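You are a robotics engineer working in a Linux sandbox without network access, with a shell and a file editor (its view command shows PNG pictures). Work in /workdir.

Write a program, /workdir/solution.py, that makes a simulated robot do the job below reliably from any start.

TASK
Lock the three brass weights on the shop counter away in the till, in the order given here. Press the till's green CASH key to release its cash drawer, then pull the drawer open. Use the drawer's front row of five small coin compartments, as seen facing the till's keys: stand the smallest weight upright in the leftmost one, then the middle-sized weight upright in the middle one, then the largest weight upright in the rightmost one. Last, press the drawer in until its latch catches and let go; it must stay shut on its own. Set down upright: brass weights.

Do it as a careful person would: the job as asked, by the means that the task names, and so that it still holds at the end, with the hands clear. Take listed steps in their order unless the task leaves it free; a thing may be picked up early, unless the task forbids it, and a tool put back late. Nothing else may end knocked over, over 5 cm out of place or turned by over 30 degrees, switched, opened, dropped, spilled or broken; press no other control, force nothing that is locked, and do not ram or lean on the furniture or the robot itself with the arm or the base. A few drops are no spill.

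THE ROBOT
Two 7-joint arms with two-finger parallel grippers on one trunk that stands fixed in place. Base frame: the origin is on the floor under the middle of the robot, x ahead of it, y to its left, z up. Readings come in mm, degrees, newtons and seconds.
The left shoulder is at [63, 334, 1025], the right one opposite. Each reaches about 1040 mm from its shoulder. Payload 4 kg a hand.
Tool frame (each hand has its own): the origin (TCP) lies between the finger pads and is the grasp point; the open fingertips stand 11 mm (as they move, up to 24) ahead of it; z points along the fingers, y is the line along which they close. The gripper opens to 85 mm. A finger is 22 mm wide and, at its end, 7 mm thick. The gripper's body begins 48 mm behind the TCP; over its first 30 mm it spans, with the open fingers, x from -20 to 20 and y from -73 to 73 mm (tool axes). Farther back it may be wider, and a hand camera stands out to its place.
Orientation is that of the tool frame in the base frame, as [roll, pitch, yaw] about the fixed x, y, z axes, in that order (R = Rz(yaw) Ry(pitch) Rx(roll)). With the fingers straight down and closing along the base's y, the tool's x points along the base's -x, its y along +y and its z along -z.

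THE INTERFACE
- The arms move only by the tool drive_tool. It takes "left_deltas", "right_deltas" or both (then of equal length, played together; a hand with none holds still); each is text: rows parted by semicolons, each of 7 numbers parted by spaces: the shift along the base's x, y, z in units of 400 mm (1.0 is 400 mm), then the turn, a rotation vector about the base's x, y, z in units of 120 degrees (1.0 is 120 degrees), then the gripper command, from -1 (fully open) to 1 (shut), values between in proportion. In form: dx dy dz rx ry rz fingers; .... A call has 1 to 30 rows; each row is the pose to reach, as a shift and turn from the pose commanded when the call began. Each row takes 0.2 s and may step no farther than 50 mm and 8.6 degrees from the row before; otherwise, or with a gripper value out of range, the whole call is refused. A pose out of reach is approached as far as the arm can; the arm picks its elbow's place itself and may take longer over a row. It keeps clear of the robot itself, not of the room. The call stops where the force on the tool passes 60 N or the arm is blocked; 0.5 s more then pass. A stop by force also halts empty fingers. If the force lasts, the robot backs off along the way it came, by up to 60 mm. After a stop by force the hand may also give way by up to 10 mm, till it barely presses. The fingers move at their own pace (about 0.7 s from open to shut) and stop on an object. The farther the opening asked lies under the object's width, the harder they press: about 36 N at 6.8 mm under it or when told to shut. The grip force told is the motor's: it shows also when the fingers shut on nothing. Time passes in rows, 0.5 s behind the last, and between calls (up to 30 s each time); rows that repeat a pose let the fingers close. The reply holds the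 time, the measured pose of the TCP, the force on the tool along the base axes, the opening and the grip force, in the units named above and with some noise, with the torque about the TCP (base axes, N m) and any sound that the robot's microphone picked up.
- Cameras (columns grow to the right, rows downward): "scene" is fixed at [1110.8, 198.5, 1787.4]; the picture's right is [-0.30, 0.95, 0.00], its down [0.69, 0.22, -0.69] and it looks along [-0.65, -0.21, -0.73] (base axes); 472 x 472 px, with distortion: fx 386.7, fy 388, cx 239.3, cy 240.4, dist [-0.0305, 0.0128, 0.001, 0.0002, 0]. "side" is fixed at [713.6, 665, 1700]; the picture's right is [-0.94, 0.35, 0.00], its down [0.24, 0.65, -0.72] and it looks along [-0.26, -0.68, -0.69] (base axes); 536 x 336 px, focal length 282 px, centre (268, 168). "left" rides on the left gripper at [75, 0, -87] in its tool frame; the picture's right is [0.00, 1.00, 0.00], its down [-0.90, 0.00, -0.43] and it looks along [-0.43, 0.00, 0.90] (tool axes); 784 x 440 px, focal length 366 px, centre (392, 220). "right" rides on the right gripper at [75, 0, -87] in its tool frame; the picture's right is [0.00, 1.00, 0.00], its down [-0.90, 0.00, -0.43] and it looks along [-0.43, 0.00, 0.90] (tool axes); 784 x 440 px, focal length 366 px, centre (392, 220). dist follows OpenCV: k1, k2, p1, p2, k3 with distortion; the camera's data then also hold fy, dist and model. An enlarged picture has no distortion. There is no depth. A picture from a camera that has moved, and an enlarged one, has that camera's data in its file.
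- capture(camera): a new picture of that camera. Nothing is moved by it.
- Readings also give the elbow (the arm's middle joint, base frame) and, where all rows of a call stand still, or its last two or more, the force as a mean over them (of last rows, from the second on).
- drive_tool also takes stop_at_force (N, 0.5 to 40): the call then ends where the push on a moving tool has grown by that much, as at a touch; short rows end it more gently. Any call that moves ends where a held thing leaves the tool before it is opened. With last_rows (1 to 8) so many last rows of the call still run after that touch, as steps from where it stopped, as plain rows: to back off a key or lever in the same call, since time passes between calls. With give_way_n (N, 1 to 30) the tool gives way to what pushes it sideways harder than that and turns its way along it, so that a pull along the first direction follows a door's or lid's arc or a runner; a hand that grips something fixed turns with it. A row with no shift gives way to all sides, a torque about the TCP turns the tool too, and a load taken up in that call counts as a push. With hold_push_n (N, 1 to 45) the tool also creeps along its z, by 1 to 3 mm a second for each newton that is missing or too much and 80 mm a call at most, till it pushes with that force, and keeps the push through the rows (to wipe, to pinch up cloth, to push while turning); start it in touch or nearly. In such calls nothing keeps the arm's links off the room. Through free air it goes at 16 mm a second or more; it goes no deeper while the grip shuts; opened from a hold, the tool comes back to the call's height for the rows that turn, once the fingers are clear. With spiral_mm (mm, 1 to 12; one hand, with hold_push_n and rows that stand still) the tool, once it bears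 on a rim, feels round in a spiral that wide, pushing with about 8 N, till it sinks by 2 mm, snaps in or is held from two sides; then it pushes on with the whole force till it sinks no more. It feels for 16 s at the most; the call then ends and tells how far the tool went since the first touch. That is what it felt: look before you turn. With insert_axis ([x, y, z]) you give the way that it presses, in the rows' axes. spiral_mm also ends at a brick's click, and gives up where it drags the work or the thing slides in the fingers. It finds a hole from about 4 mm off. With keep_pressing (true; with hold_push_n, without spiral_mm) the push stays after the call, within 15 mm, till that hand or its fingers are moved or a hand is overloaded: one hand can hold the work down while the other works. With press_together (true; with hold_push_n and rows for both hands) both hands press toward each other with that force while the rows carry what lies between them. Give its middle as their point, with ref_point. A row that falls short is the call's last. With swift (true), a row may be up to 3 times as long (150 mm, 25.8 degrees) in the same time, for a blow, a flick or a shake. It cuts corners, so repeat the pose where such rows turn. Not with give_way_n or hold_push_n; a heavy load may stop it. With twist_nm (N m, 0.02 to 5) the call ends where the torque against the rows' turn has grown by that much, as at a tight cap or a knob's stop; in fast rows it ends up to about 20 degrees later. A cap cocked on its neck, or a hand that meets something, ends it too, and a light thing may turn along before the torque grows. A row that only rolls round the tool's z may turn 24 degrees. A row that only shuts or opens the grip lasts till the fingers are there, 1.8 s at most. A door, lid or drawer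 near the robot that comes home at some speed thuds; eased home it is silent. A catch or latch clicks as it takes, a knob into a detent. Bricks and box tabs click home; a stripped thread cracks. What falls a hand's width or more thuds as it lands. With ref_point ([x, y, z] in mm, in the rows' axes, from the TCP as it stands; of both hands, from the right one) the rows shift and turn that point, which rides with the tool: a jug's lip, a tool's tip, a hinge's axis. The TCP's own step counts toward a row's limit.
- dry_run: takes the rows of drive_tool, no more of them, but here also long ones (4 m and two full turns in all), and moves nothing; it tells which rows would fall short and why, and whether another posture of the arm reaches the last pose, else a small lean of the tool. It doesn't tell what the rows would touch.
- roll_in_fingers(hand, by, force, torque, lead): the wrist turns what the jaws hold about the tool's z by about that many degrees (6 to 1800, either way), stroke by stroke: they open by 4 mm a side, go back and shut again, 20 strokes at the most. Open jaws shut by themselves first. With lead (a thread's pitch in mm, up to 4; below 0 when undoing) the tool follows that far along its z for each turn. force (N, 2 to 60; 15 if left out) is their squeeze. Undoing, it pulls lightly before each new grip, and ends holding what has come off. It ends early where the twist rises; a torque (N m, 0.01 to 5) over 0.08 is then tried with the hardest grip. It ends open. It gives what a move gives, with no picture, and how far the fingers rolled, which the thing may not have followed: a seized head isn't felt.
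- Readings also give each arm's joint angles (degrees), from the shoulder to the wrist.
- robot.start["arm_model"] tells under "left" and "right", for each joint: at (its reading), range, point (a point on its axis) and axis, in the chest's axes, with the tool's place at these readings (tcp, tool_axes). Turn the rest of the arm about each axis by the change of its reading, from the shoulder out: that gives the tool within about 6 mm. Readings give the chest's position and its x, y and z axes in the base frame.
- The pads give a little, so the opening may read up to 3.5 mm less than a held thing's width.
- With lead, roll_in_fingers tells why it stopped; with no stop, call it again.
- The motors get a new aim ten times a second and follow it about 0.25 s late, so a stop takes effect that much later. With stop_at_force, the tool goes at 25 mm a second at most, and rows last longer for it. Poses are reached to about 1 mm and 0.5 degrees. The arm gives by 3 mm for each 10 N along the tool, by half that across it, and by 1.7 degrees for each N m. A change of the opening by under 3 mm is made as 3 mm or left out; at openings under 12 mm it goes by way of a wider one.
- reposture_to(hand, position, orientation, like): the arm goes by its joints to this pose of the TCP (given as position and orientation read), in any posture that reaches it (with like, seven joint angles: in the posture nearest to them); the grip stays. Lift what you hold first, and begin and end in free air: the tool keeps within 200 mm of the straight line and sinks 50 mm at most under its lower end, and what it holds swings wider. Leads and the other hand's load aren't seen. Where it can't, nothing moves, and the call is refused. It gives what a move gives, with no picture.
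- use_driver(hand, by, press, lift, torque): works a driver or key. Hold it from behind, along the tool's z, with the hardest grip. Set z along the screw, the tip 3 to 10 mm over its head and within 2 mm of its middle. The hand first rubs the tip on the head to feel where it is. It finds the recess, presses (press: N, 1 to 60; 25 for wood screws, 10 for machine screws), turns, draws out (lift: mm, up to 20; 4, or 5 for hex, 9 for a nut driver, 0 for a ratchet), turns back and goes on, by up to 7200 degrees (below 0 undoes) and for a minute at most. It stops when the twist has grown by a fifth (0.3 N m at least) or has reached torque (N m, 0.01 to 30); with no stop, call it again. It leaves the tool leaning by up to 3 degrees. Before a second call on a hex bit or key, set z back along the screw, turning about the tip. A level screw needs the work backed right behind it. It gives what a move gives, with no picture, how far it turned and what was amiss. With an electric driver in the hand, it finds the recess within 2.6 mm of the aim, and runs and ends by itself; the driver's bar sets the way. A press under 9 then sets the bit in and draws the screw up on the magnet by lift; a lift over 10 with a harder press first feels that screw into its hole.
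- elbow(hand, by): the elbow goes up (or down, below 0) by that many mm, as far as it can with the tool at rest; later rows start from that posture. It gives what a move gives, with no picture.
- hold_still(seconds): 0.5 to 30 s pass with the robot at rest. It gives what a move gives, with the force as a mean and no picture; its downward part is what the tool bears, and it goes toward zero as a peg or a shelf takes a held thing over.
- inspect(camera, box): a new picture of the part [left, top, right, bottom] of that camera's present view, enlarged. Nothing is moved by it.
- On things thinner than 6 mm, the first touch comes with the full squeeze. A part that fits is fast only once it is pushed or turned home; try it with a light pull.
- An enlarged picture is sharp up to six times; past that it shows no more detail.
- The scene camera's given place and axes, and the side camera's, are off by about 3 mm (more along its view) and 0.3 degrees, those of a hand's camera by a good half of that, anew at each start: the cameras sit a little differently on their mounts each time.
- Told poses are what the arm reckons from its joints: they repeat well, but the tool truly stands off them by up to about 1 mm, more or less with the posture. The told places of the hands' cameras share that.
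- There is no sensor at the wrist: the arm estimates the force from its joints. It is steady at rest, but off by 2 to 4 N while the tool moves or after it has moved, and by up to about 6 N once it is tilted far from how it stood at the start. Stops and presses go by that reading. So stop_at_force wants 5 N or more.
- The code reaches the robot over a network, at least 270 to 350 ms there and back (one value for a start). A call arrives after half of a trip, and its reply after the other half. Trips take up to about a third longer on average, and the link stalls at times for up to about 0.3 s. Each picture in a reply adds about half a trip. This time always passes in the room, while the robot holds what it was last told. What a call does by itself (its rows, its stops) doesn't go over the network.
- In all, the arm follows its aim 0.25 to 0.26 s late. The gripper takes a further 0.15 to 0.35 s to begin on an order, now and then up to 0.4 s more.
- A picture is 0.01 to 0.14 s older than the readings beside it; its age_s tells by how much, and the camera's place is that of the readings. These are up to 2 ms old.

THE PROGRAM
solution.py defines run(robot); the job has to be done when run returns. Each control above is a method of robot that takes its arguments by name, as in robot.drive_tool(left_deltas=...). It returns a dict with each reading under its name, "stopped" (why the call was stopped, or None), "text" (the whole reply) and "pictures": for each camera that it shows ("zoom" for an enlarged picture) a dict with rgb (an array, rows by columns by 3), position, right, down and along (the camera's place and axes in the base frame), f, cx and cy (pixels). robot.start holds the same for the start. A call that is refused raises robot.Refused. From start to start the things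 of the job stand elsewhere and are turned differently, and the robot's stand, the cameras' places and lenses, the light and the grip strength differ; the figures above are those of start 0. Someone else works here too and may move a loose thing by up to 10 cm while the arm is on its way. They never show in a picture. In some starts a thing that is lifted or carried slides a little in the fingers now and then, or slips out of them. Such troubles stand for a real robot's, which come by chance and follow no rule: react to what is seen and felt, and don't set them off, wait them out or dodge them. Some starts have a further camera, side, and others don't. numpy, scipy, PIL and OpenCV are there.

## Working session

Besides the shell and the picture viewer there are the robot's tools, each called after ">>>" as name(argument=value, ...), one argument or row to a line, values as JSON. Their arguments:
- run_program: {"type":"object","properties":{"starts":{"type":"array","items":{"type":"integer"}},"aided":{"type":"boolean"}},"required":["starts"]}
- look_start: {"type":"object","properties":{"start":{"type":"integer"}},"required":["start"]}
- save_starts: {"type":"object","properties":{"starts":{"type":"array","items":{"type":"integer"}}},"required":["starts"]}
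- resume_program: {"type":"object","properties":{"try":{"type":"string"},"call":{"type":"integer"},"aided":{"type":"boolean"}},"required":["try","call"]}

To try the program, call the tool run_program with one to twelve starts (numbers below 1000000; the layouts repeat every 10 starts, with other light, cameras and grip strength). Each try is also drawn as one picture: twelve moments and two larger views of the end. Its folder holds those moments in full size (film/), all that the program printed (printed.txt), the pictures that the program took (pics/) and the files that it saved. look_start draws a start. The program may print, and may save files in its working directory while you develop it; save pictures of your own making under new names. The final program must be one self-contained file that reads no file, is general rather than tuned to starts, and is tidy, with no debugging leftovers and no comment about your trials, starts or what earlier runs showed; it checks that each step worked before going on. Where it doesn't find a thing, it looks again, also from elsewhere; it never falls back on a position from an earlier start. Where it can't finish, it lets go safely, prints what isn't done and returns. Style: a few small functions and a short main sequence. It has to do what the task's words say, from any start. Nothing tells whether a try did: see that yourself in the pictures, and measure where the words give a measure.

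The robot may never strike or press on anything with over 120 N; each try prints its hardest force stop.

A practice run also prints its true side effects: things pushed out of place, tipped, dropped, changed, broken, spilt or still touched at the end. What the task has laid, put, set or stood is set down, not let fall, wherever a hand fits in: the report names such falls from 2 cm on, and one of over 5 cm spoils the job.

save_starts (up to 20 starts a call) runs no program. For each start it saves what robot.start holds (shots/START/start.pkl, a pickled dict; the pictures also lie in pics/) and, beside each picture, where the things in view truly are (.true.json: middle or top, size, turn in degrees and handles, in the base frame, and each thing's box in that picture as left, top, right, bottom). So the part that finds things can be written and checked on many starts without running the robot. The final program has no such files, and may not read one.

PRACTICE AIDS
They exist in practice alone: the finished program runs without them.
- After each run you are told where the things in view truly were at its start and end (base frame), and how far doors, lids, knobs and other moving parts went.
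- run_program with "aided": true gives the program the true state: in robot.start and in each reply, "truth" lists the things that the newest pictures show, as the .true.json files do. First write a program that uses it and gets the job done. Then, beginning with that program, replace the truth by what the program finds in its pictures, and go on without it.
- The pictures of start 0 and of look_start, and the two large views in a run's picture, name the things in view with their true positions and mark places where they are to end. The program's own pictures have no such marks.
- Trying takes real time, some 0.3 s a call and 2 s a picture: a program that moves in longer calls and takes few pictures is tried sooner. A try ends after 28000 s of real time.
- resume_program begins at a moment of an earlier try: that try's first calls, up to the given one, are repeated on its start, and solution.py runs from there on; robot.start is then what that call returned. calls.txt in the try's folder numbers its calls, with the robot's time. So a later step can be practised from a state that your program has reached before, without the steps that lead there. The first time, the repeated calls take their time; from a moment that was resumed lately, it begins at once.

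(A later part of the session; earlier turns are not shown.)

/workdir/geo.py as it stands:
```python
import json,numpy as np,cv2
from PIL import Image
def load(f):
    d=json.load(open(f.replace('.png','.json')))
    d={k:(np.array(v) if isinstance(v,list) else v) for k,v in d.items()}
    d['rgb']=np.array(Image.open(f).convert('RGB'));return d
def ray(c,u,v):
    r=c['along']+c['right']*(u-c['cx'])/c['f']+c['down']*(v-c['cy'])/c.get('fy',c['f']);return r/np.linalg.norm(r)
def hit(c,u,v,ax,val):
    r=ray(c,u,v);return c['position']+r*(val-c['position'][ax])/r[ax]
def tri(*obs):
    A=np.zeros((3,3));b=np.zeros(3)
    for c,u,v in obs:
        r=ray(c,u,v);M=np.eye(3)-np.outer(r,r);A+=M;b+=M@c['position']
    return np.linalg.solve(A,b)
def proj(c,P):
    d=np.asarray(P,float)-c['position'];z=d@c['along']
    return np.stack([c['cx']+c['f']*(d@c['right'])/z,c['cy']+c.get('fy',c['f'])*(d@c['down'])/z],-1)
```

```bash
cd /workdir && cat src/see_weights.py src/looking.py
```

```text
# ---------------------------------------------------------------- finding the weights

def finger_mask(view, arm):
    """Where the hand's own fingers hide the room."""
    tool = hand_points(arm.gap, tip_length(arm.gap))
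    mask = np.zeros(view.rgb.shape[:2], np.uint8)
    for side, (near, far) in itertools.product((-1, 1), ((-24, 40), (-47, -15))):
        part = tool[(side * tool[:, 1] > 0) & (tool[:, 2] > near) & (tool[:, 2] < far)]
        part = np.r_[part, part * [1, 0, 1] + [0, side * arm.gap / 2, 0]]
        cv2.fillConvexPoly(mask, cv2.convexHull(view.project(arm.position + part @ arm.rotation.T).astype(np.int32)), 1)
    return widen(mask, 7) > 0


def brass_evidence(view):
    """For each pixel from -1 (not brass) to 1 (brass); 0 where the picture can't tell."""
    smooth = cv2.GaussianBlur(view.rgb, (0, 0), 0.9)
    red, green, blue = np.moveaxis(np.log(smooth + 6), 2, 0)
    yellow = green - blue - 1.1 * np.maximum(red - green, 0.1) - 4 * np.maximum(green - red, 0)
    evidence = np.clip((yellow - 0.26) / 0.1, -1, 1)
    evidence[smooth[..., 0] > 248] = -0.2
    evidence[smooth[..., 0] < 18] = -0.6
    solid = ndimage.binary_opening(evidence > 0.5)
    glint = cv2.morphologyEx(green, cv2.MORPH_TOPHAT, np.ones((9, 9))) > 0.15
    solid |= glint & ndimage.binary_dilation(solid, iterations=4)
    evidence[ndimage.binary_fill_holes(solid)] = 1
    evidence[view.hidden] = 0
    return evidence


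def hand_view(arm):
    view = View(arm.picture(), arm.mount)
    view.hidden = finger_mask(view, arm)
    view.evidence = brass_evidence(view)
    return view


class Patch:
    """The rays that some views send near a spot, with what they saw."""

    def __init__(self, views, spot, radius, ground):
        parts = [self.rays(view, spot, radius, ground) for view in views]
        self.origin, self.ray, self.free, evidence = (np.concatenate(part).astype(np.float32) for part in zip(*parts))
        self.spot, self.brass, self.other = spot, np.maximum(evidence, 0), np.maximum(-evidence, 0)
        self.floor = ground.till.origin[2] + (SLOT_FLOOR if ground.till.in_drawer(spot) else 0)

    @staticmethod
    def rays(view, spot, radius, ground):
        """Origins (from the spot), directions, lengths up to the till or the counter, and evidence."""
        disc = np.mgrid[-1:1:50j, -1:1:50j].reshape(2, -1).T
        distance = np.linalg.norm(spot - view.position)
        targets = spot + radius * disc[np.hypot(*disc.T) <= 1] @ frame_along((spot - view.position) / distance)[:, :2].T
        rays = (targets - view.position) / np.linalg.norm(targets - view.position, axis=1, keepdims=True)
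        depths = distance + np.arange(-90, 60, 2.0)
        blocked = ground.height(view.position + rays[:, None] * depths[:, None], ground.fixed) < 0
        free = np.where(blocked.any(1), depths[blocked.argmax(1)] + 3, np.inf)
        return np.tile(view.position - spot, (len(rays), 1)), rays, free, np.nan_to_num(view.sample(view.evidence, targets))

    def outline(self, middles, axes, size, swell=0.0):
        """For many poses of a weight: which rays meet it, and which of them it mirrors upward, into the light."""
        offset, axes = (middles - self.spot).astype(np.float32), axes.astype(np.float32)
        slope = axes @ self.ray.T + 1e-6
        level = axes @ self.origin.T - (offset * axes).sum(1, keepdims=True)
        flat = np.maximum(1 - slope ** 2, 1e-6)
        lead = (self.origin * self.ray).sum(1) - offset @ self.ray.T - level * slope
        far = (self.origin ** 2).sum(1) - 2 * offset @ self.origin.T + (offset ** 2).sum(1, keepdims=True) - level ** 2
        nearest, miss, met, lit = -lead / flat, far - lead ** 2 / flat, False, False
        for low, high, radius in WEIGHT_SHAPE:
            half = np.sqrt(np.maximum((radius * size + swell) ** 2 - miss, 0) / flat)
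            ends = (low - WEIGHT_MIDDLE) * size - swell, (high - WEIGHT_MIDDLE) * size + swell
            one, other = ((end - level) / slope for end in ends)
            entry = np.maximum(nearest - half, np.minimum(one, other))
            hit = entry < np.minimum(np.minimum(nearest + half, np.maximum(one, other)), self.free)
            radial_z = self.origin[:, 2] - offset[:, 2:] + entry * self.ray[:, 2] - (level + entry * slope) * axes[:, 2:]
            bounce = np.where(entry > nearest - half, -slope * axes[:, 2:], half * flat * radial_z / (radius * size) ** 2)
            met, lit = met | hit, lit | hit & (self.ray[:, 2] + 2 * bounce > 0.2)
        return met, lit

    def score(self, middles, axes, size):
        met, lit = self.outline(middles, axes, size)
        return met @ (self.brass - 0.25 * self.other) - 0.75 * (lit @ self.other)

    def quality(self, middle, axis, size):
        """From 0 to 1: how well a weight so placed agrees with the brass seen there."""
        (met, lit), (near, _) = (self.outline(middle[None], axis[None], size, swell) for swell in (0, 0.25 * size))
        missing = 0.25 * met @ self.other + 0.75 * lit @ self.other + 0.1 * met @ (1 - self.brass - self.other)
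        return float((met @ self.brass / (near @ self.brass + missing + 1))[0])


def directions(headings, leans):
    """Unit vectors that lean from the vertical toward the headings."""
    headings, leans = np.broadcast_arrays(np.radians(headings), np.radians(leans))
    return np.stack([np.sin(leans) * np.cos(headings), np.sin(leans) * np.sin(headings), np.cos(leans)], -1)


def resting_height(axes, size):
    """How high the middle of a weight is above the floor that it touches."""
    rise, level = axes[..., 2], np.sqrt(np.maximum(0, 1 - axes[..., 2] ** 2))
    return size * np.max([radius * level - (end - WEIGHT_MIDDLE) * rise for *ends, radius in WEIGHT_SHAPE for end in ends], axis=0)


def fit_resting(patch, size, lean, headings):
    """Fit a weight that stands (lean 0) or lies (lean 90) on the floor: (score, middle, axis)."""
    height = patch.floor + resting_height(directions(0, lean), size)

    def poses(values):
        return np.c_[values[:, :2], np.full(len(values), height)], directions(values[:, 2], lean)

    sight = patch.origin.mean(0)
    seeds = np.array([[*(patch.spot + sight * (height - patch.spot[2]) / sight[2])[:2], heading] for heading in headings])
    fits = [climb(lambda values: patch.score(*poses(values), size), seed, [3, 3, 12], 4)
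            for seed in seeds[np.argsort(-patch.score(*poses(seeds), size))[:3]]]
    score, best = max(fits, key=lambda fit: fit[0])
    return score, *(part[0] for part in poses(best[None]))


def fit_freely(patch, size, axis):
    """Fit a weight that may lean on something: (score, middle, axis)."""
    def poses(values):
        axes = np.c_[values[:, 3:], np.ones(len(values))] @ frame_along(axis).T
        axes /= np.linalg.norm(axes, axis=1, keepdims=True)
        middles = patch.spot + values[:, :3]
        return np.c_[middles[:, :2], np.maximum(middles[:, 2], patch.floor + resting_height(axes, size))], axes

    score, best = climb(lambda values: patch.score(*poses(values), size), np.zeros(5), [3, 3, 8, 0.3, 0.3], 4)
    return score, *(part[0] for part in poses(best[None]))


def fit_weight(patch, sizes):
    """The size and pose that explain a patch best, plain standing and lying preferred: (size, middle, axis)."""
    plain = [(*fit_resting(patch, size, lean, headings), size) for size in sizes
             for lean, headings in ((0, [0]), (90, range(0, 360, 20)))]
    score, middle, axis, size = max(plain, key=lambda fit: fit[0])
    if patch.quality(middle, axis, size) < 0.85:
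        axes = np.concatenate([directions(np.arange(0, 360, 30), lean) for lean in (45, 90, 135)] + [[UP, -UP]])
        spots = np.tile(patch.spot, (len(axes), 1))
        free = [(*fit_freely(patch, size, axis), size) for size in sizes
                for axis in axes[np.argsort(-patch.score(spots, axes, size))[:4]]]
        score, middle, axis, size = max(free + [(score + 0.1 * abs(score), middle, axis, size)], key=lambda fit: fit[0])
    return size, middle, axis


def brass_spots(views, ground):
    """The places of the brass things that both views show, with their apparent widths."""
    first, second = views
    labels, _ = ndimage.label(ndimage.binary_opening(first.evidence > 0, iterations=2))
    for label in np.flatnonzero(np.bincount(labels.ravel())[1:] > 150) + 1:
        pixels = np.argwhere(labels == label)[:, ::-1]
        heights = ground.till.origin[2] + np.arange(10, 140, 3.0)
        some = pixels[::len(pixels) // 150]
        agreement = [np.nan_to_num(second.sample(second.evidence, first.hit(some, height))).mean() for height in heights]
        spot = first.hit(pixels.mean(0), heights[ndimage.gaussian_filter1d(agreement, 1).argmax()])
        width = 2 * np.sqrt(len(pixels) / np.pi) * ((spot - first.position) @ first.axes[:, 2]) / first.focus[0]
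        if max(agreement) > 0.3 and 14 < width < 85 and all(in_sight(view, spot) for view in views):
            yield spot, width


def in_sight(view, point):
    column, row = view.project(point).astype(int)
    return 35 < column < view.hidden.shape[1] - 35 and 35 < row < view.hidden.shape[0] - 35 \
        and not view.hidden[row - 10:row + 10, column - 10:column + 10].any()


def erase(views, weight):
    """Take a weight that is accounted for out of the evidence."""
    for view in views:
        cv2.fillConvexPoly(view.evidence, cv2.convexHull(view.project(weight.points()).astype(np.int32)), 0)


def find_weights(views, weights, ground):
    """Confirm the weights that should be in view, then match the brass that is left with those missing."""
    for weight in weights:
        if weight.seen and all(in_sight(view, weight.middle) for view in views):
            patch = Patch(views, weight.middle, 1.2 * weight.size, ground)
            weight.seen = patch.quality(weight.middle, weight.axis, weight.size) > 0.6
        if weight.seen:
            erase(views, weight)
    for _ in range(2):
        fits, by_size = [], {weight.size: weight for weight in weights}
        for spot, width in brass_spots(views, ground) if not all(weight.seen for weight in weights) else ():
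            patch = Patch(views, spot, max(1.15 * width, 30), ground)
            size, middle, axis = fit_weight(patch, by_size)
            fits.append((patch.quality(middle, axis, size), by_size[size], middle, axis))
            log('  fit', ground.till.local(spot), round(width), size, round(fits[-1][0], 2), ground.till.local(middle), axis)
        for quality, weight, middle, axis in sorted(fits, key=lambda fit: -fit[0]):
            if quality > 0.6 and not weight.seen:
                weight.middle, weight.axis, weight.seen = middle, axis, True
                erase(views, weight)


def blind_spots(view, ground):
    """Where a picture tells nothing about the things on the counter: at the fingers, the weights and the till."""
    pixels = np.mgrid[0:view.rgb.shape[0]:4, 0:view.rgb.shape[1]:4][::-1].transpose(1, 2, 0)
    till = np.any([ground.height(view.hit(pixels, ground.till.origin[2] + height), ground.widened_till) < 0
                   for height in (10, 50, 80, 100, 130, 160, 190)], axis=0)
    blind = view.hidden | ndimage.binary_opening(view.evidence > 0) | np.kron(till, np.ones((4, 4), bool))
    return widen(blind.astype(np.float32), 4)


def raised_points(views, masks, ground):
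    """Points that stand above the counter, from their shift between two views."""
    first, second = views
    pixels = np.mgrid[0:first.rgb.shape[0]:2, 0:first.rgb.shape[1]:2][::-1].transpose(1, 2, 0).astype(float)
    images = [np.log(cv2.GaussianBlur(view.rgb, (0, 0), 1.2) + 25) for view in views]
    heights, costs = np.r_[-880, -150:-10:10, -6:100:3], []
    for height in heights:
        places = second.project(first.hit(pixels, ground.till.origin[2] + height)).astype(np.float32)
        change = images[0][::2, ::2] - cv2.remap(images[1], places, None, cv2.INTER_LINEAR)
        blind = masks[0][::2, ::2] + cv2.remap(masks[1], places, None, cv2.INTER_LINEAR, borderValue=1)
        cost = (cv2.blur(change ** 2, (7, 7)) - 0.9 * cv2.blur(change, (7, 7)) ** 2).sum(2)
        costs.append(np.where(cv2.blur(blind, (7, 7)) > 0.01, np.inf, cost))
    costs = np.array(costs)
    level, best = costs[np.abs(heights) < 5].min(0), heights[costs.argmin(0)]
    raised = np.isfinite(level) & (best > 5) & (best < 96) & (level > 2.5 * costs.min(0) + np.median(level[np.isfinite(level)]))
    raised = ndimage.binary_opening(raised & (np.abs(best - ndimage.median_filter(best, 5)) <= 3), np.ones((3, 3)))
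    points = first.hit(pixels[raised], ground.till.origin[2] + best[raised, None])
    DEBUG.append((raised, best))
    return points


def map_things(views, ground):
    """Renew the heights of the things on the part of the counter that both views show."""
    masks = [blind_spots(view, ground) for view in views]
    one, other = (raised_points(views[::way], masks[::way], ground) for way in (1, -1))
    agreed = spatial.KDTree(other).query(one)[0] < 3
    heights = ground.stamp(one[agreed], 5)
    places = ground.places(5)
    shown = np.all([view.sample(widen(mask, 12), places + height * UP) == 0
                    for view, mask in zip(views, masks) for height in (0, 80)], axis=0)
    shown = np.kron(shown, np.ones((5, 5), bool))
    ground.things = np.where(ground.fixed == 0, np.where(shown, heights, np.maximum(heights, ground.things)), ground.VOID)
    ground.known |= shown
DEBUG = []


# ---------------------------------------------------------------- looking about

def search_pictures(rig):
    """Pictures that may show the till: first those at hand, then from other places."""
    yield rig.robot.start["pictures"].values()
    for arm in rig.arms:
        rig.park(arm)
    fixed = [name for name in rig.robot.start["pictures"] if name not in ("left", "right")]
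    yield [rig.robot.capture(camera=name)["pictures"][name] for name in fixed]
    for bearing in (-20, 20, -50, 50):
        poses = [rig.arms[0].viewpoint(turn("z", bearing) @ [720, 0, 1050], aim(bearing, tilt, 0), 480) for tilt in (25, 35, 45)]
        try:
            arm, _ = rig.begin([0, 1, 2], [[pose[0]] for pose in poses], [[pose[1]] for pose in poses])
        except OutOfReach:
            continue
        yield [arm.picture()]


def view_keypad(rig, arm, earlier):
    """Look at the keypad from a pose unlike the earlier ones: (camera axes, the till's pose as it seems)."""
    till, options = rig.till, []
    for heading, tilt, roll, distance in itertools.product((-60, -30, 0, 30, 60), (0, 17, 32, 45), range(0, 360, 45), (240, 330)):
        axes = till.aim(heading, tilt, roll)
        position, tool = arm.viewpoint(till.world(KEYPAD_MIDDLE), axes, distance)
        if (tilt or not heading) and till.local(position)[2] > FREE_AIR + 30:
            alike = sum(np.trace(axes.T @ other) + 1 for other, _ in earlier)
            options.append((8 * alike + abs(tilt - 17) / 5 + abs(heading) / 30 + distance / 20, tool, [position]))
    rig.begin_path(options, [arm])
    view = View(arm.picture())
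    match, pose = spot_till(view)
    if match < KEYPAD_MATCH:
        raise Unfinished("the keypad is not to be seen")
    return view.axes, fit_keypad(view, pose, keypad_pattern(1.3))[1]


def measure_till(rig):
    """Find the till's place, and how the hand cameras sit on their mounts, from close views of the keypad."""
    rows, values, headings = [], [], []
    for number, arm in enumerate(rig.arms):
        sights = []
        try:
            for _ in range(3):
                sights.append(view_keypad(rig, arm, sights))
        except Unfinished:
            pass
        for axes, pose in sights:
            rows.append(np.c_[np.eye(3), -axes * (number == 0), -axes * (number == 1)])
            values.append(pose[:3] + turn("z", pose[3]) @ KEYPAD_MIDDLE)
            headings.append(pose[3])
            log('keypad', arm.hand, values[-1], pose)
    if not rows:
        return False
    mounts_are_small = 0.3 * np.eye(9)[3:]
    solution = np.linalg.lstsq(np.concatenate(rows + [mounts_are_small]), np.concatenate(values + [np.zeros(6)]))[0]
    middle, rig.arms[0].mount, rig.arms[1].mount = solution.reshape(3, 3)
    rig.till = Till(middle - turn("z", np.median(headings)) @ KEYPAD_MIDDLE, np.median(headings))
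    log('till', rig.till.origin, rig.till.heading, solution[3:], np.concatenate(rows) @ solution - np.concatenate(values))
    return True


def find_till(rig):
    for pictures in search_pictures(rig):
        match, pose = max((spot_till(View(picture)) for picture in pictures), key=lambda found: found[0])
        if match > KEYPAD_MATCH:
            rig.till = Till(pose[:3], pose[3])
            if measure_till(rig):
                rig.ground = Ground(rig.till)
                return
    raise Unfinished("the till was not found")


def look(rig, spot, variety=0.0):
    """Take two pictures of a spot from above; renew what is known of the weights and things about it."""
    till, ground, options = rig.till, rig.ground, []
    ground.update(rig.weights)
    leans = [(0, 0)] + list(itertools.product(range(-180, 180, 45), (12, 25, 38)))
    for (heading, tilt), roll, distance, side in itertools.product(leans, range(0, 360, 45), (250, 330), (-1, 1)):
        position, tool = rig.arms[0].viewpoint(spot, till.aim(heading, tilt, roll - heading), distance)
        half = till.world([32, 32 * side, 0]) - till.origin
        cost = tilt / 2.5 + distance / 10 + variety * np.random.random()
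        options.append((cost, tool, [position - half, position + half]))
    tools, places = (np.array(part) for part in list(zip(*options))[1:])
    free = np.all([ground.room(places[:, k] - 25 * UP, tools, 85, 24) >= 10 for k in (0, 1)], axis=0)
    arm, poses = rig.begin_path(list(itertools.compress(options, free)))
    arm.set_gap(85)
    views = []
    for pose in poses:
        arm.approach(*pose)
        views.append(hand_view(arm))
    map_things(views, ground)
    find_weights(views, rig.weights, ground)
    log_look(rig, spot)


def find_weight(rig, weight):
    """Look for a weight where it should be, then farther and farther from there."""
    till = rig.till
    spots = [till.world([140, y, 15]) for y in (290, 460, 630)]
    if weight.middle is not None:
        spots += [till.world([300, y, 15]) for y in (300, 500, 700)] + [till.world([140, 800, 15])]
        spots += [till.world([SLOT_X + 60 - till.out, y, 40]) for y in (90, -90)]
        spots = [weight.middle] + sorted(spots, key=lambda spot: np.linalg.norm(spot - weight.middle))
    else:
        spots += [till.world([x, y, 15]) for x, y in ((140, 800), (300, 300), (300, 500), (300, 700))]
    for variety, spot in [(0, spot) for spot in spots] + [(25, spot) for spot in spots[:4]]:
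        try:
            look(rig, spot, variety)
        except OutOfReach:
            continue
        if weight.seen:
            return
    raise Unfinished("it is nowhere to be seen")
```

```bash
cd /workdir && cat src/drawer.py src/carry.py src/main.py
```

```text
# ---------------------------------------------------------------- the key and the drawer

def press_key(rig, force):
    """Press the CASH key with shut fingers. Tells whether the latch clicked."""
    till, options = rig.till, []
    stroke = till.aim(0, KEY_SLOPE, 0)[:, 2]
    for roll, ahead, aside in itertools.product((0, 90, 180, 270), (0, 10, 20), (-20, -10, 0, 10, 20)):
        tool = till.aim(0, KEY_SLOPE + ahead, 0) @ turn("x", aside) @ turn("z", roll)
        touch = till.world(on_keypad(-3.0, -3.0)) - tip_length(0) * tool[:, 2]
        options.append((np.hypot(ahead, aside) / 2, tool, [touch - 90 * tool[:, 2], touch - 16 * stroke, touch + 10 * stroke]))
    arm, (above, near, deep) = rig.begin_path(options)
    arm.set_gap(0)
    arm.move(*near)
    arm.approach(*deep, step=3, stop_at_force=force)
    clicked = arm.heard_click()
    arm.move(*above)
    return clicked


def pull_lip(rig):
    """Pinch the pull from the side and draw the drawer out a little. Tells whether it came."""
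    till, options = rig.till, []
    pull = till.world([-70, 0, 0]) - till.origin
    for heading, pitch, along in itertools.product((-55, -45, -30, -15, 0, 15, 30, 45, 55), (8, 15), (-45, 0, 45)):
        tool = till.aim(heading, 90 - pitch, 90 if heading < 0 else -90)
        reach = tip_length(30) * np.cos(np.radians(heading)) + 11 * abs(np.sin(np.radians(heading)))
        grip = till.world([20 - reach - till.out, along, PULL_GRIP_Z + (pitch - 10) * 0.3])
        back = -45 * np.r_[tool[:2, 2], 0]
        path = [grip + 1.5 * back + (FREE_AIR - 60) * UP, grip + back, grip, grip + pull + back, grip + pull + back + 170 * UP]
        options.append((abs(heading) / 15 + pitch / 4, tool, path))
    arm, (_, near, grip, _, _) = rig.begin_path(options)
    arm.set_gap(55)
    arm.move(*near)
    arm.approach(*grip, step=6, stop_at_force=8)
    arm.set_gap(0)
    start = arm.position
    if 20 < arm.gap < 36:
        arm.shift(pull, step=6, stop_at_force=16)
    travel = till.local(start)[0] - till.local(arm.position)[0]
    till.out += travel if travel > 10 else 0
    arm.set_gap(55)
    arm.shift(near[0] - grip[0])
    arm.shift(170 * UP)
    return till.out > 50


def slide_drawer(rig):
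    """Pinch the drawer's front panel from above and draw it out. Tells whether the drawer is far enough out."""
    till, options = rig.till, []
    for roll, tilt, along in itertools.product((0, 180), (-15, 0, 15), (-110, 0, 110)):
        tool = till.aim(-90, tilt, roll)
        here, there = (till.world([PANEL_X - out, along, PANEL_TOP - 11]) - tip_length(10) * tool[:, 2] for out in (till.out, DRAWER_OUT))
        options.append((abs(tilt) / 3 + abs(along) / 50, tool, [here + 30 * UP, here, there, there + 130 * UP]))
    arm, (near, here, there, _) = rig.begin_path(options)
    arm.set_gap(32)
    arm.move(*near)
    if not arm.approach(*here, step=5, stop_at_force=8):
        arm.set_gap(0)
    if 7 < arm.gap < 20:
        arm.shift(there[0] - here[0], step=14)
        till.out = PANEL_X - till.local(arm.position)[0]
    log('out', till.out)
    arm.set_gap(32)
    arm.shift(60 * UP)
    return till.out > DRAWER_OUT - 15


def open_drawer(rig):
    for force in (9, 13, 17):
        clicked = press_key(rig, force)
        log('click', clicked)
        if (clicked or force > 10) and pull_lip(rig):
            break
    else:
        raise Unfinished("the drawer did not come free")
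    if not any(slide_drawer(rig) for _ in range(3)):
        raise Unfinished("the drawer did not come out")


def shut_drawer(rig):
    """Ease the drawer in with shut fingers till its latch catches."""
    till, options = rig.till, []
    for tilt, roll, along in itertools.product((0, 10, 20, 30), (0, 180), (-40, 0, 40)):
        tool = till.aim(0, tilt, roll)
        reach = tip_length(0) * tool[:, 2] + 11 * till.aim(0, tilt, 0)[:, 0]
        places = [till.world([-out, along, 54]) - reach for out in (till.out + 25, 30, -12, 50)]
        options.append((abs(tilt - 20) / 5 + abs(along) / 40, tool, places + [places[-1] + 170 * UP]))
    arm, (near, nearly, beyond, back, _) = rig.begin_path(options)
    arm.set_gap(0)
    arm.move(near[0] + 100 * UP, near[1])
    arm.move(*near)
    arm.approach(*nearly, step=12)
    for force in (20, 30, 40):
        stopped = arm.approach(*beyond, step=4, stop_at_force=force)
        clicked, till.out = arm.heard_click(), till.local(beyond[0])[0] - till.local(arm.position)[0] - 12
        log('home', till.out, clicked)
        if stopped and clicked and till.out < 8:
            break
        arm.move(*nearly)
    arm.move(*back)
    if not (clicked and till.out < 8):
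        raise Unfinished("its latch was not heard to catch")


# ---------------------------------------------------------------- moving a weight

@dataclass
class Grasp:
    """A way to hold a weight: the tool's pose in the weight's own axes, from its middle."""
    cost: float
    width: float
    position: np.ndarray
    rotation: np.ndarray


def grasps(size):
    """Across the body from ever lower down, across the knob, and from end to end."""
    def grasp(cost, width, rotation, height, beyond):
        position = (height - WEIGHT_MIDDLE) * size * UP + (beyond - tip_length(width)) * rotation[:, 2]
        return Grasp(cost, width, position, rotation)

    for roll in (0, 180):
        for lean, height in itertools.product((0, 12, 22, 32, 40, 48, 60, 75, 90, 110, 135), (0.5, 0.68, 0.85)):
            yield grasp(10 * (height - 0.5), size, aim(0, lean, roll), height, 8)
        for lean, height in itertools.product((48, 60, 75, 90), (0.3, 0.5, 0.68)):
            yield grasp(8, size, aim(0, lean, roll), height, 4)
        for lean in (0, 12, 22):
            yield grasp(20, 0.56 * size, aim(0, lean, roll), 1.3, 0.2 * size)
        yield grasp(15, WEIGHT_LENGTH * size, turn("x", 90) @ aim(0, 90, roll), WEIGHT_LENGTH / 2, 6)


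def hand_poses(rig, grasp, middles, axes, clearances):
    """The ways to have the hand at a weight so placed, the fingers open by one of the clearances, that touch nothing.

    Gives their costs, positions, rotations, openings and which of the places each belongs to."""
    spins = Rotation.from_euler("z", np.arange(0, 360, 15)[:, None], degrees=True).as_matrix()
    frames = np.array([frame_along(axis) if axis[2] < 0.9999 else turn("z", rig.till.heading) for axis in axes])
    frames, places = (frames[:, None] @ spins).reshape(-1, 3, 3), np.repeat(np.arange(len(axes)), len(spins))
    positions, rotations = np.array(middles)[places] + frames @ grasp.position, frames @ grasp.rotation
    tilts = np.degrees(np.arccos(np.clip(-rotations[:, 2, 2], -1, 1)))
    keep = (tilts < 56) & (np.abs(rotations[:, 2, 1]) < 0.14) & np.any([arm.reaches(positions, rotations) for arm in rig.arms], axis=0)
    positions, rotations, tilts, places = positions[keep], rotations[keep], tilts[keep], places[keep]
    gaps = np.minimum(grasp.width + np.array(clearances), 85)
    rooms = [rig.ground.room(positions, rotations, gap, tip_length(grasp.width)) for gap in gaps]
    costs = np.interp(rooms, [0, 1, 3, 6, 10], [1000, 20, 9, 3, 0]) + 4 * np.arange(len(gaps))[:, None] + tilts / 5
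    keep = costs.min(0) < 1000
    return costs.min(0)[keep], positions[keep], rotations[keep], gaps[costs.argmin(0)][keep], places[keep]


def plan_transfer(rig, weight, goals):
    """Choose a grasp and one of the goals (cost, middle, axis), and bring an arm over the weight."""
    options, (goal_costs, middles, axes) = [], zip(*goals)
    for grasp in grasps(weight.size):
        picks = list(zip(*hand_poses(rig, grasp, [weight.middle], [weight.axis], (24, 14, 7))))
        if not picks:
            continue
        put_costs, positions, rotations, _, places = hand_poses(rig, grasp, middles, axes, (RELEASE,))
        for pick_cost, position, rotation, gap, _ in picks:
            angles = np.degrees(np.arccos(np.clip(((rotations * rotation).sum((1, 2)) - 1) / 2, -1, 1)))
            costs = grasp.cost + pick_cost + put_costs + np.array(goal_costs)[places] + angles / 25
            costs += weight.tries * np.random.random(len(costs))
            options += [(costs[k], grasp, gap, (position, rotation), (positions[k], rotations[k]), goals[places[k]])
                        for k in np.argsort(costs)[:6] if angles[k] < 170]
    if not options:
        raise OutOfReach("there is no room for the fingers")
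    paths = [key_poses(rig, pick, put) for _, _, _, pick, put, _ in options]
    arm, k = rig.begin([option[0] for option in options], *zip(*paths))
    return arm, *options[k][1:]


def key_poses(rig, pick, put):
    """The positions and rotations that an arm has to reach for a transfer."""
    halfway = Rotation.from_matrix([pick[1], put[1]]).mean().as_matrix()
    middle = np.r_[(pick[0] + put[0])[:2] / 2, rig.till.origin[2] + 170]
    return ([rig.free_air(pick[0]), pick[0], pick[0] + 90 * UP, middle, put[0] + 90 * UP, put[0]],
            [pick[1]] * 3 + [halfway] + [put[1]] * 2)


def slot_goals(rig, weight):
    middle = rig.till.slot(weight.slot) + WEIGHT_MIDDLE * weight.size * UP
    aside = (0,) if weight.size > 40 else (0, -5, 5)
    return [(abs(x) / 3 + abs(y) / 2, middle + turn("z", rig.till.heading) @ [x, y, 0], UP) for x in (0, 4, 8) for y in aside]


def counter_goals(rig, weight, lying):
    """Free places on the counter where a weight can be put down to be gripped anew."""
    ground, step = rig.ground, 10
    free = ndimage.distance_transform_edt((ground.known & (ground.top == 0))[::step, ::step]) * step
    places = ground.places(step)
    costs = np.maximum(0, 80 - free) / 3 + np.linalg.norm(places - weight.middle, axis=-1) / 40 + rig.till.local(places)[..., 0] / 25
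    costs[free < 0.7 * weight.size + 12] = np.inf
    axes = directions(rig.till.heading + np.arange(90, 271, 45), 90) if lying else [UP]
    goals = []
    while np.isfinite(costs.min()) and len(goals) < 6 * len(axes):
        place = places.reshape(-1, 3)[costs.argmin()]
        goals += [(costs.min(), place + resting_height(axis, weight.size) * UP, axis) for axis in axes]
        costs[np.linalg.norm(places - place, axis=-1) < 50] = np.inf
    return goals


def safest_way(ground, start, end, size):
    """Points 5 mm apart from start to end, round tall things and for as short as can be over the floor."""
    step = 10
    top, fixed = (layer[::step, ::step] for layer in (widen(ground.top, int(size / 2) + 8), widen(-ground.fixed, 12)))
    risk = np.where(ground.fixed[::step, ::step] == 0, (top.clip(0, 100) / 28) ** 2, np.interp(top, [70, 82, 105, 130], [1, 8, 8, 16]))
    risk = 1 + ndimage.gaussian_filter(np.maximum(12 * (fixed > 0), risk), 1.0)
    nodes = np.arange(risk.size).reshape(risk.shape)
    inner, links = nodes[2:-2, 2:-2].ravel(), [(0, 1), (1, 0), (1, 1), (1, -1), (1, 2), (2, 1), (1, -2), (2, -1)]
    ends = [inner + x * risk.shape[1] + y for x, y in links]
    costs = [np.hypot(*link) * (risk.flat[inner] + risk.flat[end]) for link, end in zip(links, ends)]
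    graph = sparse.csr_array((np.concatenate(costs), (np.tile(inner, len(links)), np.concatenate(ends))), (risk.size,) * 2)
    first, node = (nodes[tuple(np.array(ground.cells(point)) // step)] for point in (start, end))
    before, way = sparse.csgraph.dijkstra(graph, False, first, True)[1], [end]
    while (node := before[node]) not in (first, -9999):
        way.append(ground.places(step).reshape(-1, 3)[node])
    way = np.array([start] + way[::-1]) * [1, 1, 0]
    way = resample(way, np.linspace(0, 1, 400))
    way[1:-1] = ndimage.gaussian_filter1d(way, 400 * 8 / (lengths(way)[-1] + 8), axis=0, mode="nearest")[1:-1]
    return resample(way, np.linspace(0, 1, int(lengths(way)[-1] / 5) + 30))


def lengths(way):
    return np.r_[0, np.cumsum(np.linalg.norm(np.diff(way, axis=0), axis=1) + 1e-6)]


def resample(way, shares):
    return np.stack([np.interp(shares * lengths(way)[-1], lengths(way), column) for column in way.T], 1)


def carry(rig, arm, weight, grasp, put):
    """Lift the held weight and bring it, low over all that is on the way, to just above its goal."""
    ground, start = rig.ground, arm.position
    held = (weight.surface() - grasp.position) @ grasp.rotation
    middle = -grasp.position @ grasp.rotation
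    spin = Rotation.from_matrix(put[1] @ arm.rotation.T).as_rotvec(degrees=True)
    way = safest_way(ground, start + arm.rotation @ middle, put[0] + put[1] @ middle, weight.size)
    shares = np.linspace(0, 1, len(way))
    rotations = Rotation.from_rotvec(np.outer(shares, spin), degrees=True).as_matrix() @ arm.rotation
    positions = way - rotations @ middle
    load, hand = (positions[:, None] + points @ rotations.mT for points in (held, hand_points(grasp.width, tip_length(grasp.width))))
    lifts = np.max([15 - ground.height(points, ground.widened[10]).min(1) for points in (load, hand)]
                   + [rig.till.origin[2] + 36 - load[..., 2].min(1)], axis=0)
    along = lengths(way)
    lifts = (lifts - 1.2 * np.maximum(0, np.abs(along - along[:, None]) - 12)).max(1)
    path = np.c_[positions + np.outer(lifts, UP), 5 * shares * np.linalg.norm(spin)]
    path = np.r_[[np.r_[start, 0]], path]
    count = int(lengths(path)[-1] / 26) + 4
    speeds = np.minimum(np.arange(1, count + 1), np.arange(count, 0, -1)).clip(max=3)
    rows = resample(path, np.r_[0, np.cumsum(speeds)] / speeds.sum())
    log('carry', np.round(rig.till.local(rows[::2, :3])).astype(int).tolist())
    turns = Rotation.from_rotvec(np.outer(rows[:, 3] / max(rows[-1, 3], 1e-6), spin), degrees=True)
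    return not arm.follow(rows[:, :3] - start, turns)


def holds(arm, grasp):
    return 0.95 * grasp.width - 4.5 < arm.gap < grasp.width + 4


def set_down(arm, grasp, put):
    """Lower the held weight till it stands, and open the fingers. Tells whether it was held to the end."""
    if not arm.approach(put[0] + 16 * UP, put[1], step=12):
        arm.approach(put[0] - 10 * UP, step=4, stop_at_force=7)
    kept = holds(arm, grasp)
    log('landed', arm.position - put[0], kept)
    if kept:
        arm.set_gap(grasp.width + RELEASE)
    return kept


def still_there(rig, arm, weight):
    """Whether the weight is between the open fingers, as expected."""
    patch = Patch([hand_view(arm)], weight.middle, 1.1 * weight.size, rig.ground)
    axes = np.tile(weight.axis, (9, 1))
    _, shift = climb(lambda shifts: patch.score(weight.middle + np.c_[shifts, np.zeros(9)], axes, weight.size), [0, 0], [2, 2], 3)
    quality = patch.quality(weight.middle + np.r_[shift, 0], weight.axis, weight.size)
    log('there', shift, quality)
    return np.linalg.norm(shift) < 6 and quality > 0.5


def transfer(rig, weight, goals):
    """Take a weight to one of the goals. Whatever comes of it, weight.middle tells where to look next."""
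    arm, grasp, gap, pick, put, (_, middle, axis) = plan_transfer(rig, weight, goals)
    log_plan(rig, weight, grasp, gap, pick, put)
    weight.seen = False
    arm.set_gap(gap)
    arm.move(pick[0] + 95 * UP, pick[1])
    arm.approach(*pick, step=8, stop_at_force=8)
    if abs(arm.position[2] - pick[0][2]) < 4 and still_there(rig, arm, weight):
        arm.set_gap(0.95 * grasp.width - 7.5)
        if holds(arm, grasp):
            weight.set_down = False
            if carry(rig, arm, weight, grasp, put) and holds(arm, grasp):
                weight.set_down = set_down(arm, grasp, put)
            elif holds(arm, grasp):
                put_back(rig, arm, weight, grasp, pick)
            weight.middle = np.r_[arm.position[:2], rig.till.origin[2] + 30]
        else:
            arm.set_gap(gap)
    arm.shift(75 * UP, step=15)


def put_back(rig, arm, weight, grasp, pick):
    """After a stop on the way, return the held weight to where it was taken from."""
    arm.shift(40 * UP)
    if carry(rig, arm, weight, grasp, pick):
        set_down(arm, grasp, pick)
    elif holds(arm, grasp):
        arm.shift(-150 * UP, step=5, stop_at_force=7)
        arm.set_gap(grasp.width + RELEASE)


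def in_its_slot(rig, weight):
    offset = np.abs(rig.till.local(weight.middle) - rig.till.local(rig.till.slot(weight.slot)))
    return weight.seen and weight.axis[2] > 0.97 and (offset < [44, 30, WEIGHT_MIDDLE * weight.size + 8]).all()


def advance(rig, weight):
    """Bring a weight to its compartment or, if no grasp allows that, to a better place for the next one."""
    rig.ground.update([other for other in rig.weights if other is not weight])
    for goals in (slot_goals(rig, weight), counter_goals(rig, weight, False), counter_goals(rig, weight, True)):
        try:
            if goals:
                return transfer(rig, weight, goals)
        except OutOfReach as e:
            log('no plan', e)
    raise Unfinished("it can't be gripped where it is")


def stow(rig, weight):
    weight.seen = False
    while True:
        find_weight(rig, weight)
        if weight.set_down and in_its_slot(rig, weight):
            return
        weight.tries += 1
        if weight.tries > 10:
            raise Unfinished("it would not stay there")
        advance(rig, weight)


# ---------------------------------------------------------------- the job

def run(robot):
    rig = Rig(robot)
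    find_till(rig)
    open_drawer(rig)
    for weight in rig.weights:
        stow(rig, weight)
    shut_drawer(rig)
    for arm in rig.arms:
        rig.rise(arm)
```

```bash
cd /workdir && cat fake.py lib.py t_map.py mont.py; ls runs runs/011_start4 | head -60; cat shots/0/pics/000_scene.true.json 2>/dev/null | head -c 3000; ls shots/0 shots/0/pics
```

```text
"""kinematic stand-in for the robot, to check plans offline"""
import pickle,json,glob,sys,numpy as np,importlib.util,time
from scipy.spatial.transform import Rotation as Rot
spec=importlib.util.spec_from_file_location('sol','solution.py');S=importlib.util.module_from_spec(spec);spec.loader.exec_module(S)
np.set_printoptions(precision=1,suppress=True,linewidth=250)
class Fake:
    class Refused(Exception):pass
    def __init__(s,n):
        s.start=pickle.load(open(f'shots/{n}/start.pkl','rb'));s.th=th={}
        for f in glob.glob(f'shots/{n}/pics/*.true.json'):
            for t in json.load(open(f))['things']: th[t['name']]=t
        s.r=dict(s.start);s.r.update(stopped=None,text='');s.A={h:S.Arm(s,h) for h in('left','right')};s.width=0;s.worst=0
        d=th['till cash drawer'];s.till=S.Till(np.r_[d['handles'][0][:2],880],np.degrees(np.arctan2(-d['axis'][1],-d['axis'][0])))
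    def setq(s,h,q):
        t,R,_,_=s.A[h].forward(q[None]);s.r=dict(s.r);s.r[h+'_position']=list(t[0]);s.r[h+'_orientation']=list(Rot.from_matrix(R[0]).as_euler('xyz',degrees=True));s.r[h+'_joint angles']=list(q);s.r['text']='heard: click'
    def reposture_to(s,hand,position,orientation,like): s.setq(hand,np.array(like));return s.r
    def drive_tool(s,left_deltas=None,right_deltas=None,**k):
        h='left' if left_deltas else 'right';rows=np.array([r.split() for r in (left_deltas or right_deltas).split(';')],float)
        z=np.r_[np.zeros((1,7)),rows];d=np.diff(z,axis=0);Rz=Rot.from_rotvec(120*z[:,3:6],degrees=True)
        assert len(rows)<=30 and np.linalg.norm(d[:,:3],axis=1).max()*400<=50 and np.linalg.norm(d[:,3:6],axis=1).max()*120<=8.6,rows
        p=np.array(s.r[h+'_position']);R=S.turn('xyz',s.r[h+'_orientation']);q=np.array(s.r[h+'_joint angles'])[None]
        for r in rows:
            q,m=s.A[h].inverse(q,(p+400*r[:3])[None],(Rot.from_rotvec(120*r[3:6],degrees=True).as_matrix()@R)[None],8);s.worst=max(s.worst,m[0])
        s.setq(h,q[0]);s.r[h+'_finger_gap']=max(s.width,(1-rows[-1,6])*42.5);return s.r
def setup(n,out=220.):
    f=Fake(n);rig=S.Rig(f);rig.till=f.till;f.till.out=out;rig.ground=g=S.Ground(f.till)
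    for w in rig.weights: w.middle=np.array(f.th[w.name+' brass weight']['centre'])-S.UP*w.size*.1375;w.axis=S.UP;w.seen=True
    v=int(f.till.local(rig.weights[2].middle)[1])-100+330
    g.things[330+74:330+114,v-35:v+35]=25;g.things[330+74:330+114,v-20:v+20]=80;g.things[330+130:330+400,v-50:v+50]=30
    g.known[330:330+300,500:1000]=True
    return f,rig
S.still_there=lambda *a:True
_lp=S.log_plan
def lp(rig,w,grasp,*a): rig.robot.width=grasp.width;_lp(rig,w,grasp,*a)
S.log_plan=lp
S.hand_view=lambda arm:None;S.map_things=S.find_weights=S.log_look=lambda *a:None
S.log=lambda *a:(print(*a) if a[0] in SHOW else None)
SHOW=('chosen','PLAN','no plan','carry')
if __name__=='__main__':
    for n in sys.argv[1:]:
        print('==',n);t=time.time();f,rig=setup(int(n))
        for w in rig.weights:
            f.width=0;S.look(rig,w.middle);S.advance(rig,w);w.middle=S.slot_goals(rig,w)[0][1];w.seen=True;f.width=0;S.look(rig,w.middle)
            print('t',round(time.time()-t),'miss',round(f.worst,1))
import re,ast,glob,json,time,sys,importlib.util,numpy as np,cv2
from PIL import Image
from geo import load
spec=importlib.util.spec_from_file_location('sol','/workdir/solution.py');S=importlib.util.module_from_spec(spec);spec.loader.exec_module(S)
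S.log=lambda *a:None
np.set_printoptions(precision=1,suppress=True,linewidth=220)
class A: pass
def mkview(f,gap=85,mount=(0,0,0)):
    c=load(f);a=A();a.gap=gap;a.mount=np.array(mount);a.picture=lambda:c
    ea=np.c_[[0.9,0,0.43],[0,1,0],[-.43,0,.9]];ea=ea/np.linalg.norm(ea,axis=0)
    a.rotation=np.c_[-c['down'],c['right'],c['along']]@ea.T;a.position=c['position']-a.rotation@[75,0,-87]
    return S.hand_view(a)
def looks(run):
    """yields (till, [pic lines], look line)"""
    pics=[];till=None
    for l in open(f'runs/{run}/log.txt'):
        if l.startswith('till '):
            m=re.match(r'till \[(.*?)\] (\S+)',l);till=(np.array(m[1].split(),float),float(m[2]))
        if l.startswith('PIC'):
            m=re.match(r'PIC (\S+) (\S+) (\[.*?\]) (.*)',l);pics.append((f'runs/{run}/pics/'+m[1],float(m[2]),ast.literal_eval(m[3]),ast.literal_eval(m[4])))
        if l.startswith('LOOK'):
            t=S.Till(*till);t.out=float(re.search(r'out (\S+)',l)[1]);yield t,pics[-2:],l
def W(): return [S.Weight(*e) for e in S.WEIGHTS]
def draw(v,ws):
    im=v.rgb.copy()
    for w in ws:
        if w.seen:
            P=w.points();k=(P-w.middle)@w.axis/w.size+.55
            for q in (P[k<.96],P[k>1.19]): cv2.polylines(im,[cv2.convexHull((v.project(q)*16).astype('i4'))],True,(0,255,255),1,cv2.LINE_8,4)
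    return im.clip(0,255).astype('u1')
from lib import *
rows=[]
for run,ks in [(a.split(':')[0],list(map(int,a.split(':')[1].split(',')))) for a in sys.argv[1:]]:
    for k,(till,pics,l) in enumerate(looks(run)):
        if k not in ks: continue
        vs=[mkview(*p[:3]) for p in pics];g=S.Ground(till);t=time.time();S.DEBUG.clear();S.map_things(vs,g);print(time.time()-t)
        ims=[]
        for v,(r,b) in zip(vs,S.DEBUG):
            im=v.rgb[::2,::2].astype('u1').copy();c=cv2.applyColorMap(np.clip(b*2.55,0,255).astype('u1'),cv2.COLORMAP_JET)[...,::-1];im2=im.copy();im2[r]=c[r];ims+=[im,im2]
        m=cv2.applyColorMap(np.clip(np.maximum(g.things,g.fixed)*2.55,0,255).astype('u1'),cv2.COLORMAP_JET)[...,::-1].copy();m[(g.things<1)&(g.fixed==0)]=60;m[(g.things<1)&(g.fixed==0)&g.known]=110
        m=m[330:770,400:1184][::-2,::-2]
        rows.append(np.hstack([ims[0],ims[1],ims[3],m]))
Image.fromarray(np.vstack(rows)).save('my/a.png')
import sys,glob
from PIL import Image, ImageDraw
def mont(files,out,n=2,scale=1.0,gamma=1.0):
    ims=[Image.open(f).convert('RGB') for f in files]
    if gamma!=1: ims=[i.point(lambda v:int(255*(v/255)**gamma)) for i in ims]
    ims=[i.resize((int(i.width*scale),int(i.height*scale)),Image.LANCZOS) for i in ims]
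    w=max(i.width for i in ims);h=max(i.height for i in ims)
    M=Image.new('RGB',(w*n,h*((len(ims)-1+n)//n)))
    for k,i in enumerate(ims):
        ImageDraw.Draw(i).text((3,3),'/'.join(files[k].split('/')[-3::2]),fill=(0,255,255)); M.paste(i,((k%n)*w,(k//n)*h))
    M.save(out)
if __name__=='__main__':
    mont(sys.argv[5:],sys.argv[1],int(sys.argv[2]),float(sys.argv[3]),float(sys.argv[4]))
runs:
002_start0
003_start0
004_start0
005_start0
006_start0
007_start0
008_start0
008_start4
009_start0
009_start4
010_start1
010_start2
010_start3
010_start6
010_start8
010_start9
011_start1
011_start4

runs/011_start4:
calls.txt
film
film.png
log.txt
map_00.png
map_01.png
map_02.png
map_03.png
map_04.png
map_05.png
map_06.png
map_07.png
pics
printed.txt
solution.py
{"time_s": 0.0, "things": [{"name": "till cash key", "centre": [667.0, -289.0, 1034.0], "handles": [[667.0, -289.0, 1035.0]], "moves": "slides", "axis": [0.3, 0.0, -0.95], "now": -0.0, "shut_open": [0.0, 2.0], "box": [99, 278, 111, 284]}, {"name": "till cash drawer", "centre": [715.0, -170.0, 916.0], "handles": [[546.0, -170.0, 936.0]], "moves": "slides", "axis": [-1.0, 0.0, 0.0], "now": 0.0, "shut_open": [0.0, 300.0], "box": [117, 266, 228, 298]}, {"name": "small brass weight", "centre": [670.0, 69.0, 897.0], "size": [25.0, 24.0, 34.0], "yaw": 90.0, "tilt": 0, "foot_top_z": [880.0, 914.0], "box": [239, 345, 249, 359]}, {"name": "left till coin slot", "top": [632.0, -45.0, 903.0], "size": [54.0, 80.0], "yaw": -90.0}, {"name": "middle brass weight", "centre": [650.0, 359.0, 902.0], "size": [32.0, 30.0, 44.0], "yaw": 90.0, "tilt": 0, "foot_top_z": [880.0, 924.0], "box": [355, 370, 371, 387]}, {"name": "large brass weight", "centre": [650.0, 269.0, 910.0], "size": [43.0, 41.0, 59.0], "yaw": 90.0, "tilt": 0, "foot_top_z":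 [880.0, 939.0], "box": [315, 355, 336, 378]}, {"name": "right till coin slot", "top": [632.0, -295.0, 903.0], "size": [54.0, 80.0], "yaw": -90.0}]}shots/0:
pics
start.pkl

shots/0/pics:
000_left.json
000_left.png
000_left.true.json
000_right.json
000_right.png
000_right.true.json
000_scene.json
000_scene.png
000_scene.true.json
000_side.json
000_side.png
000_side.true.json
```

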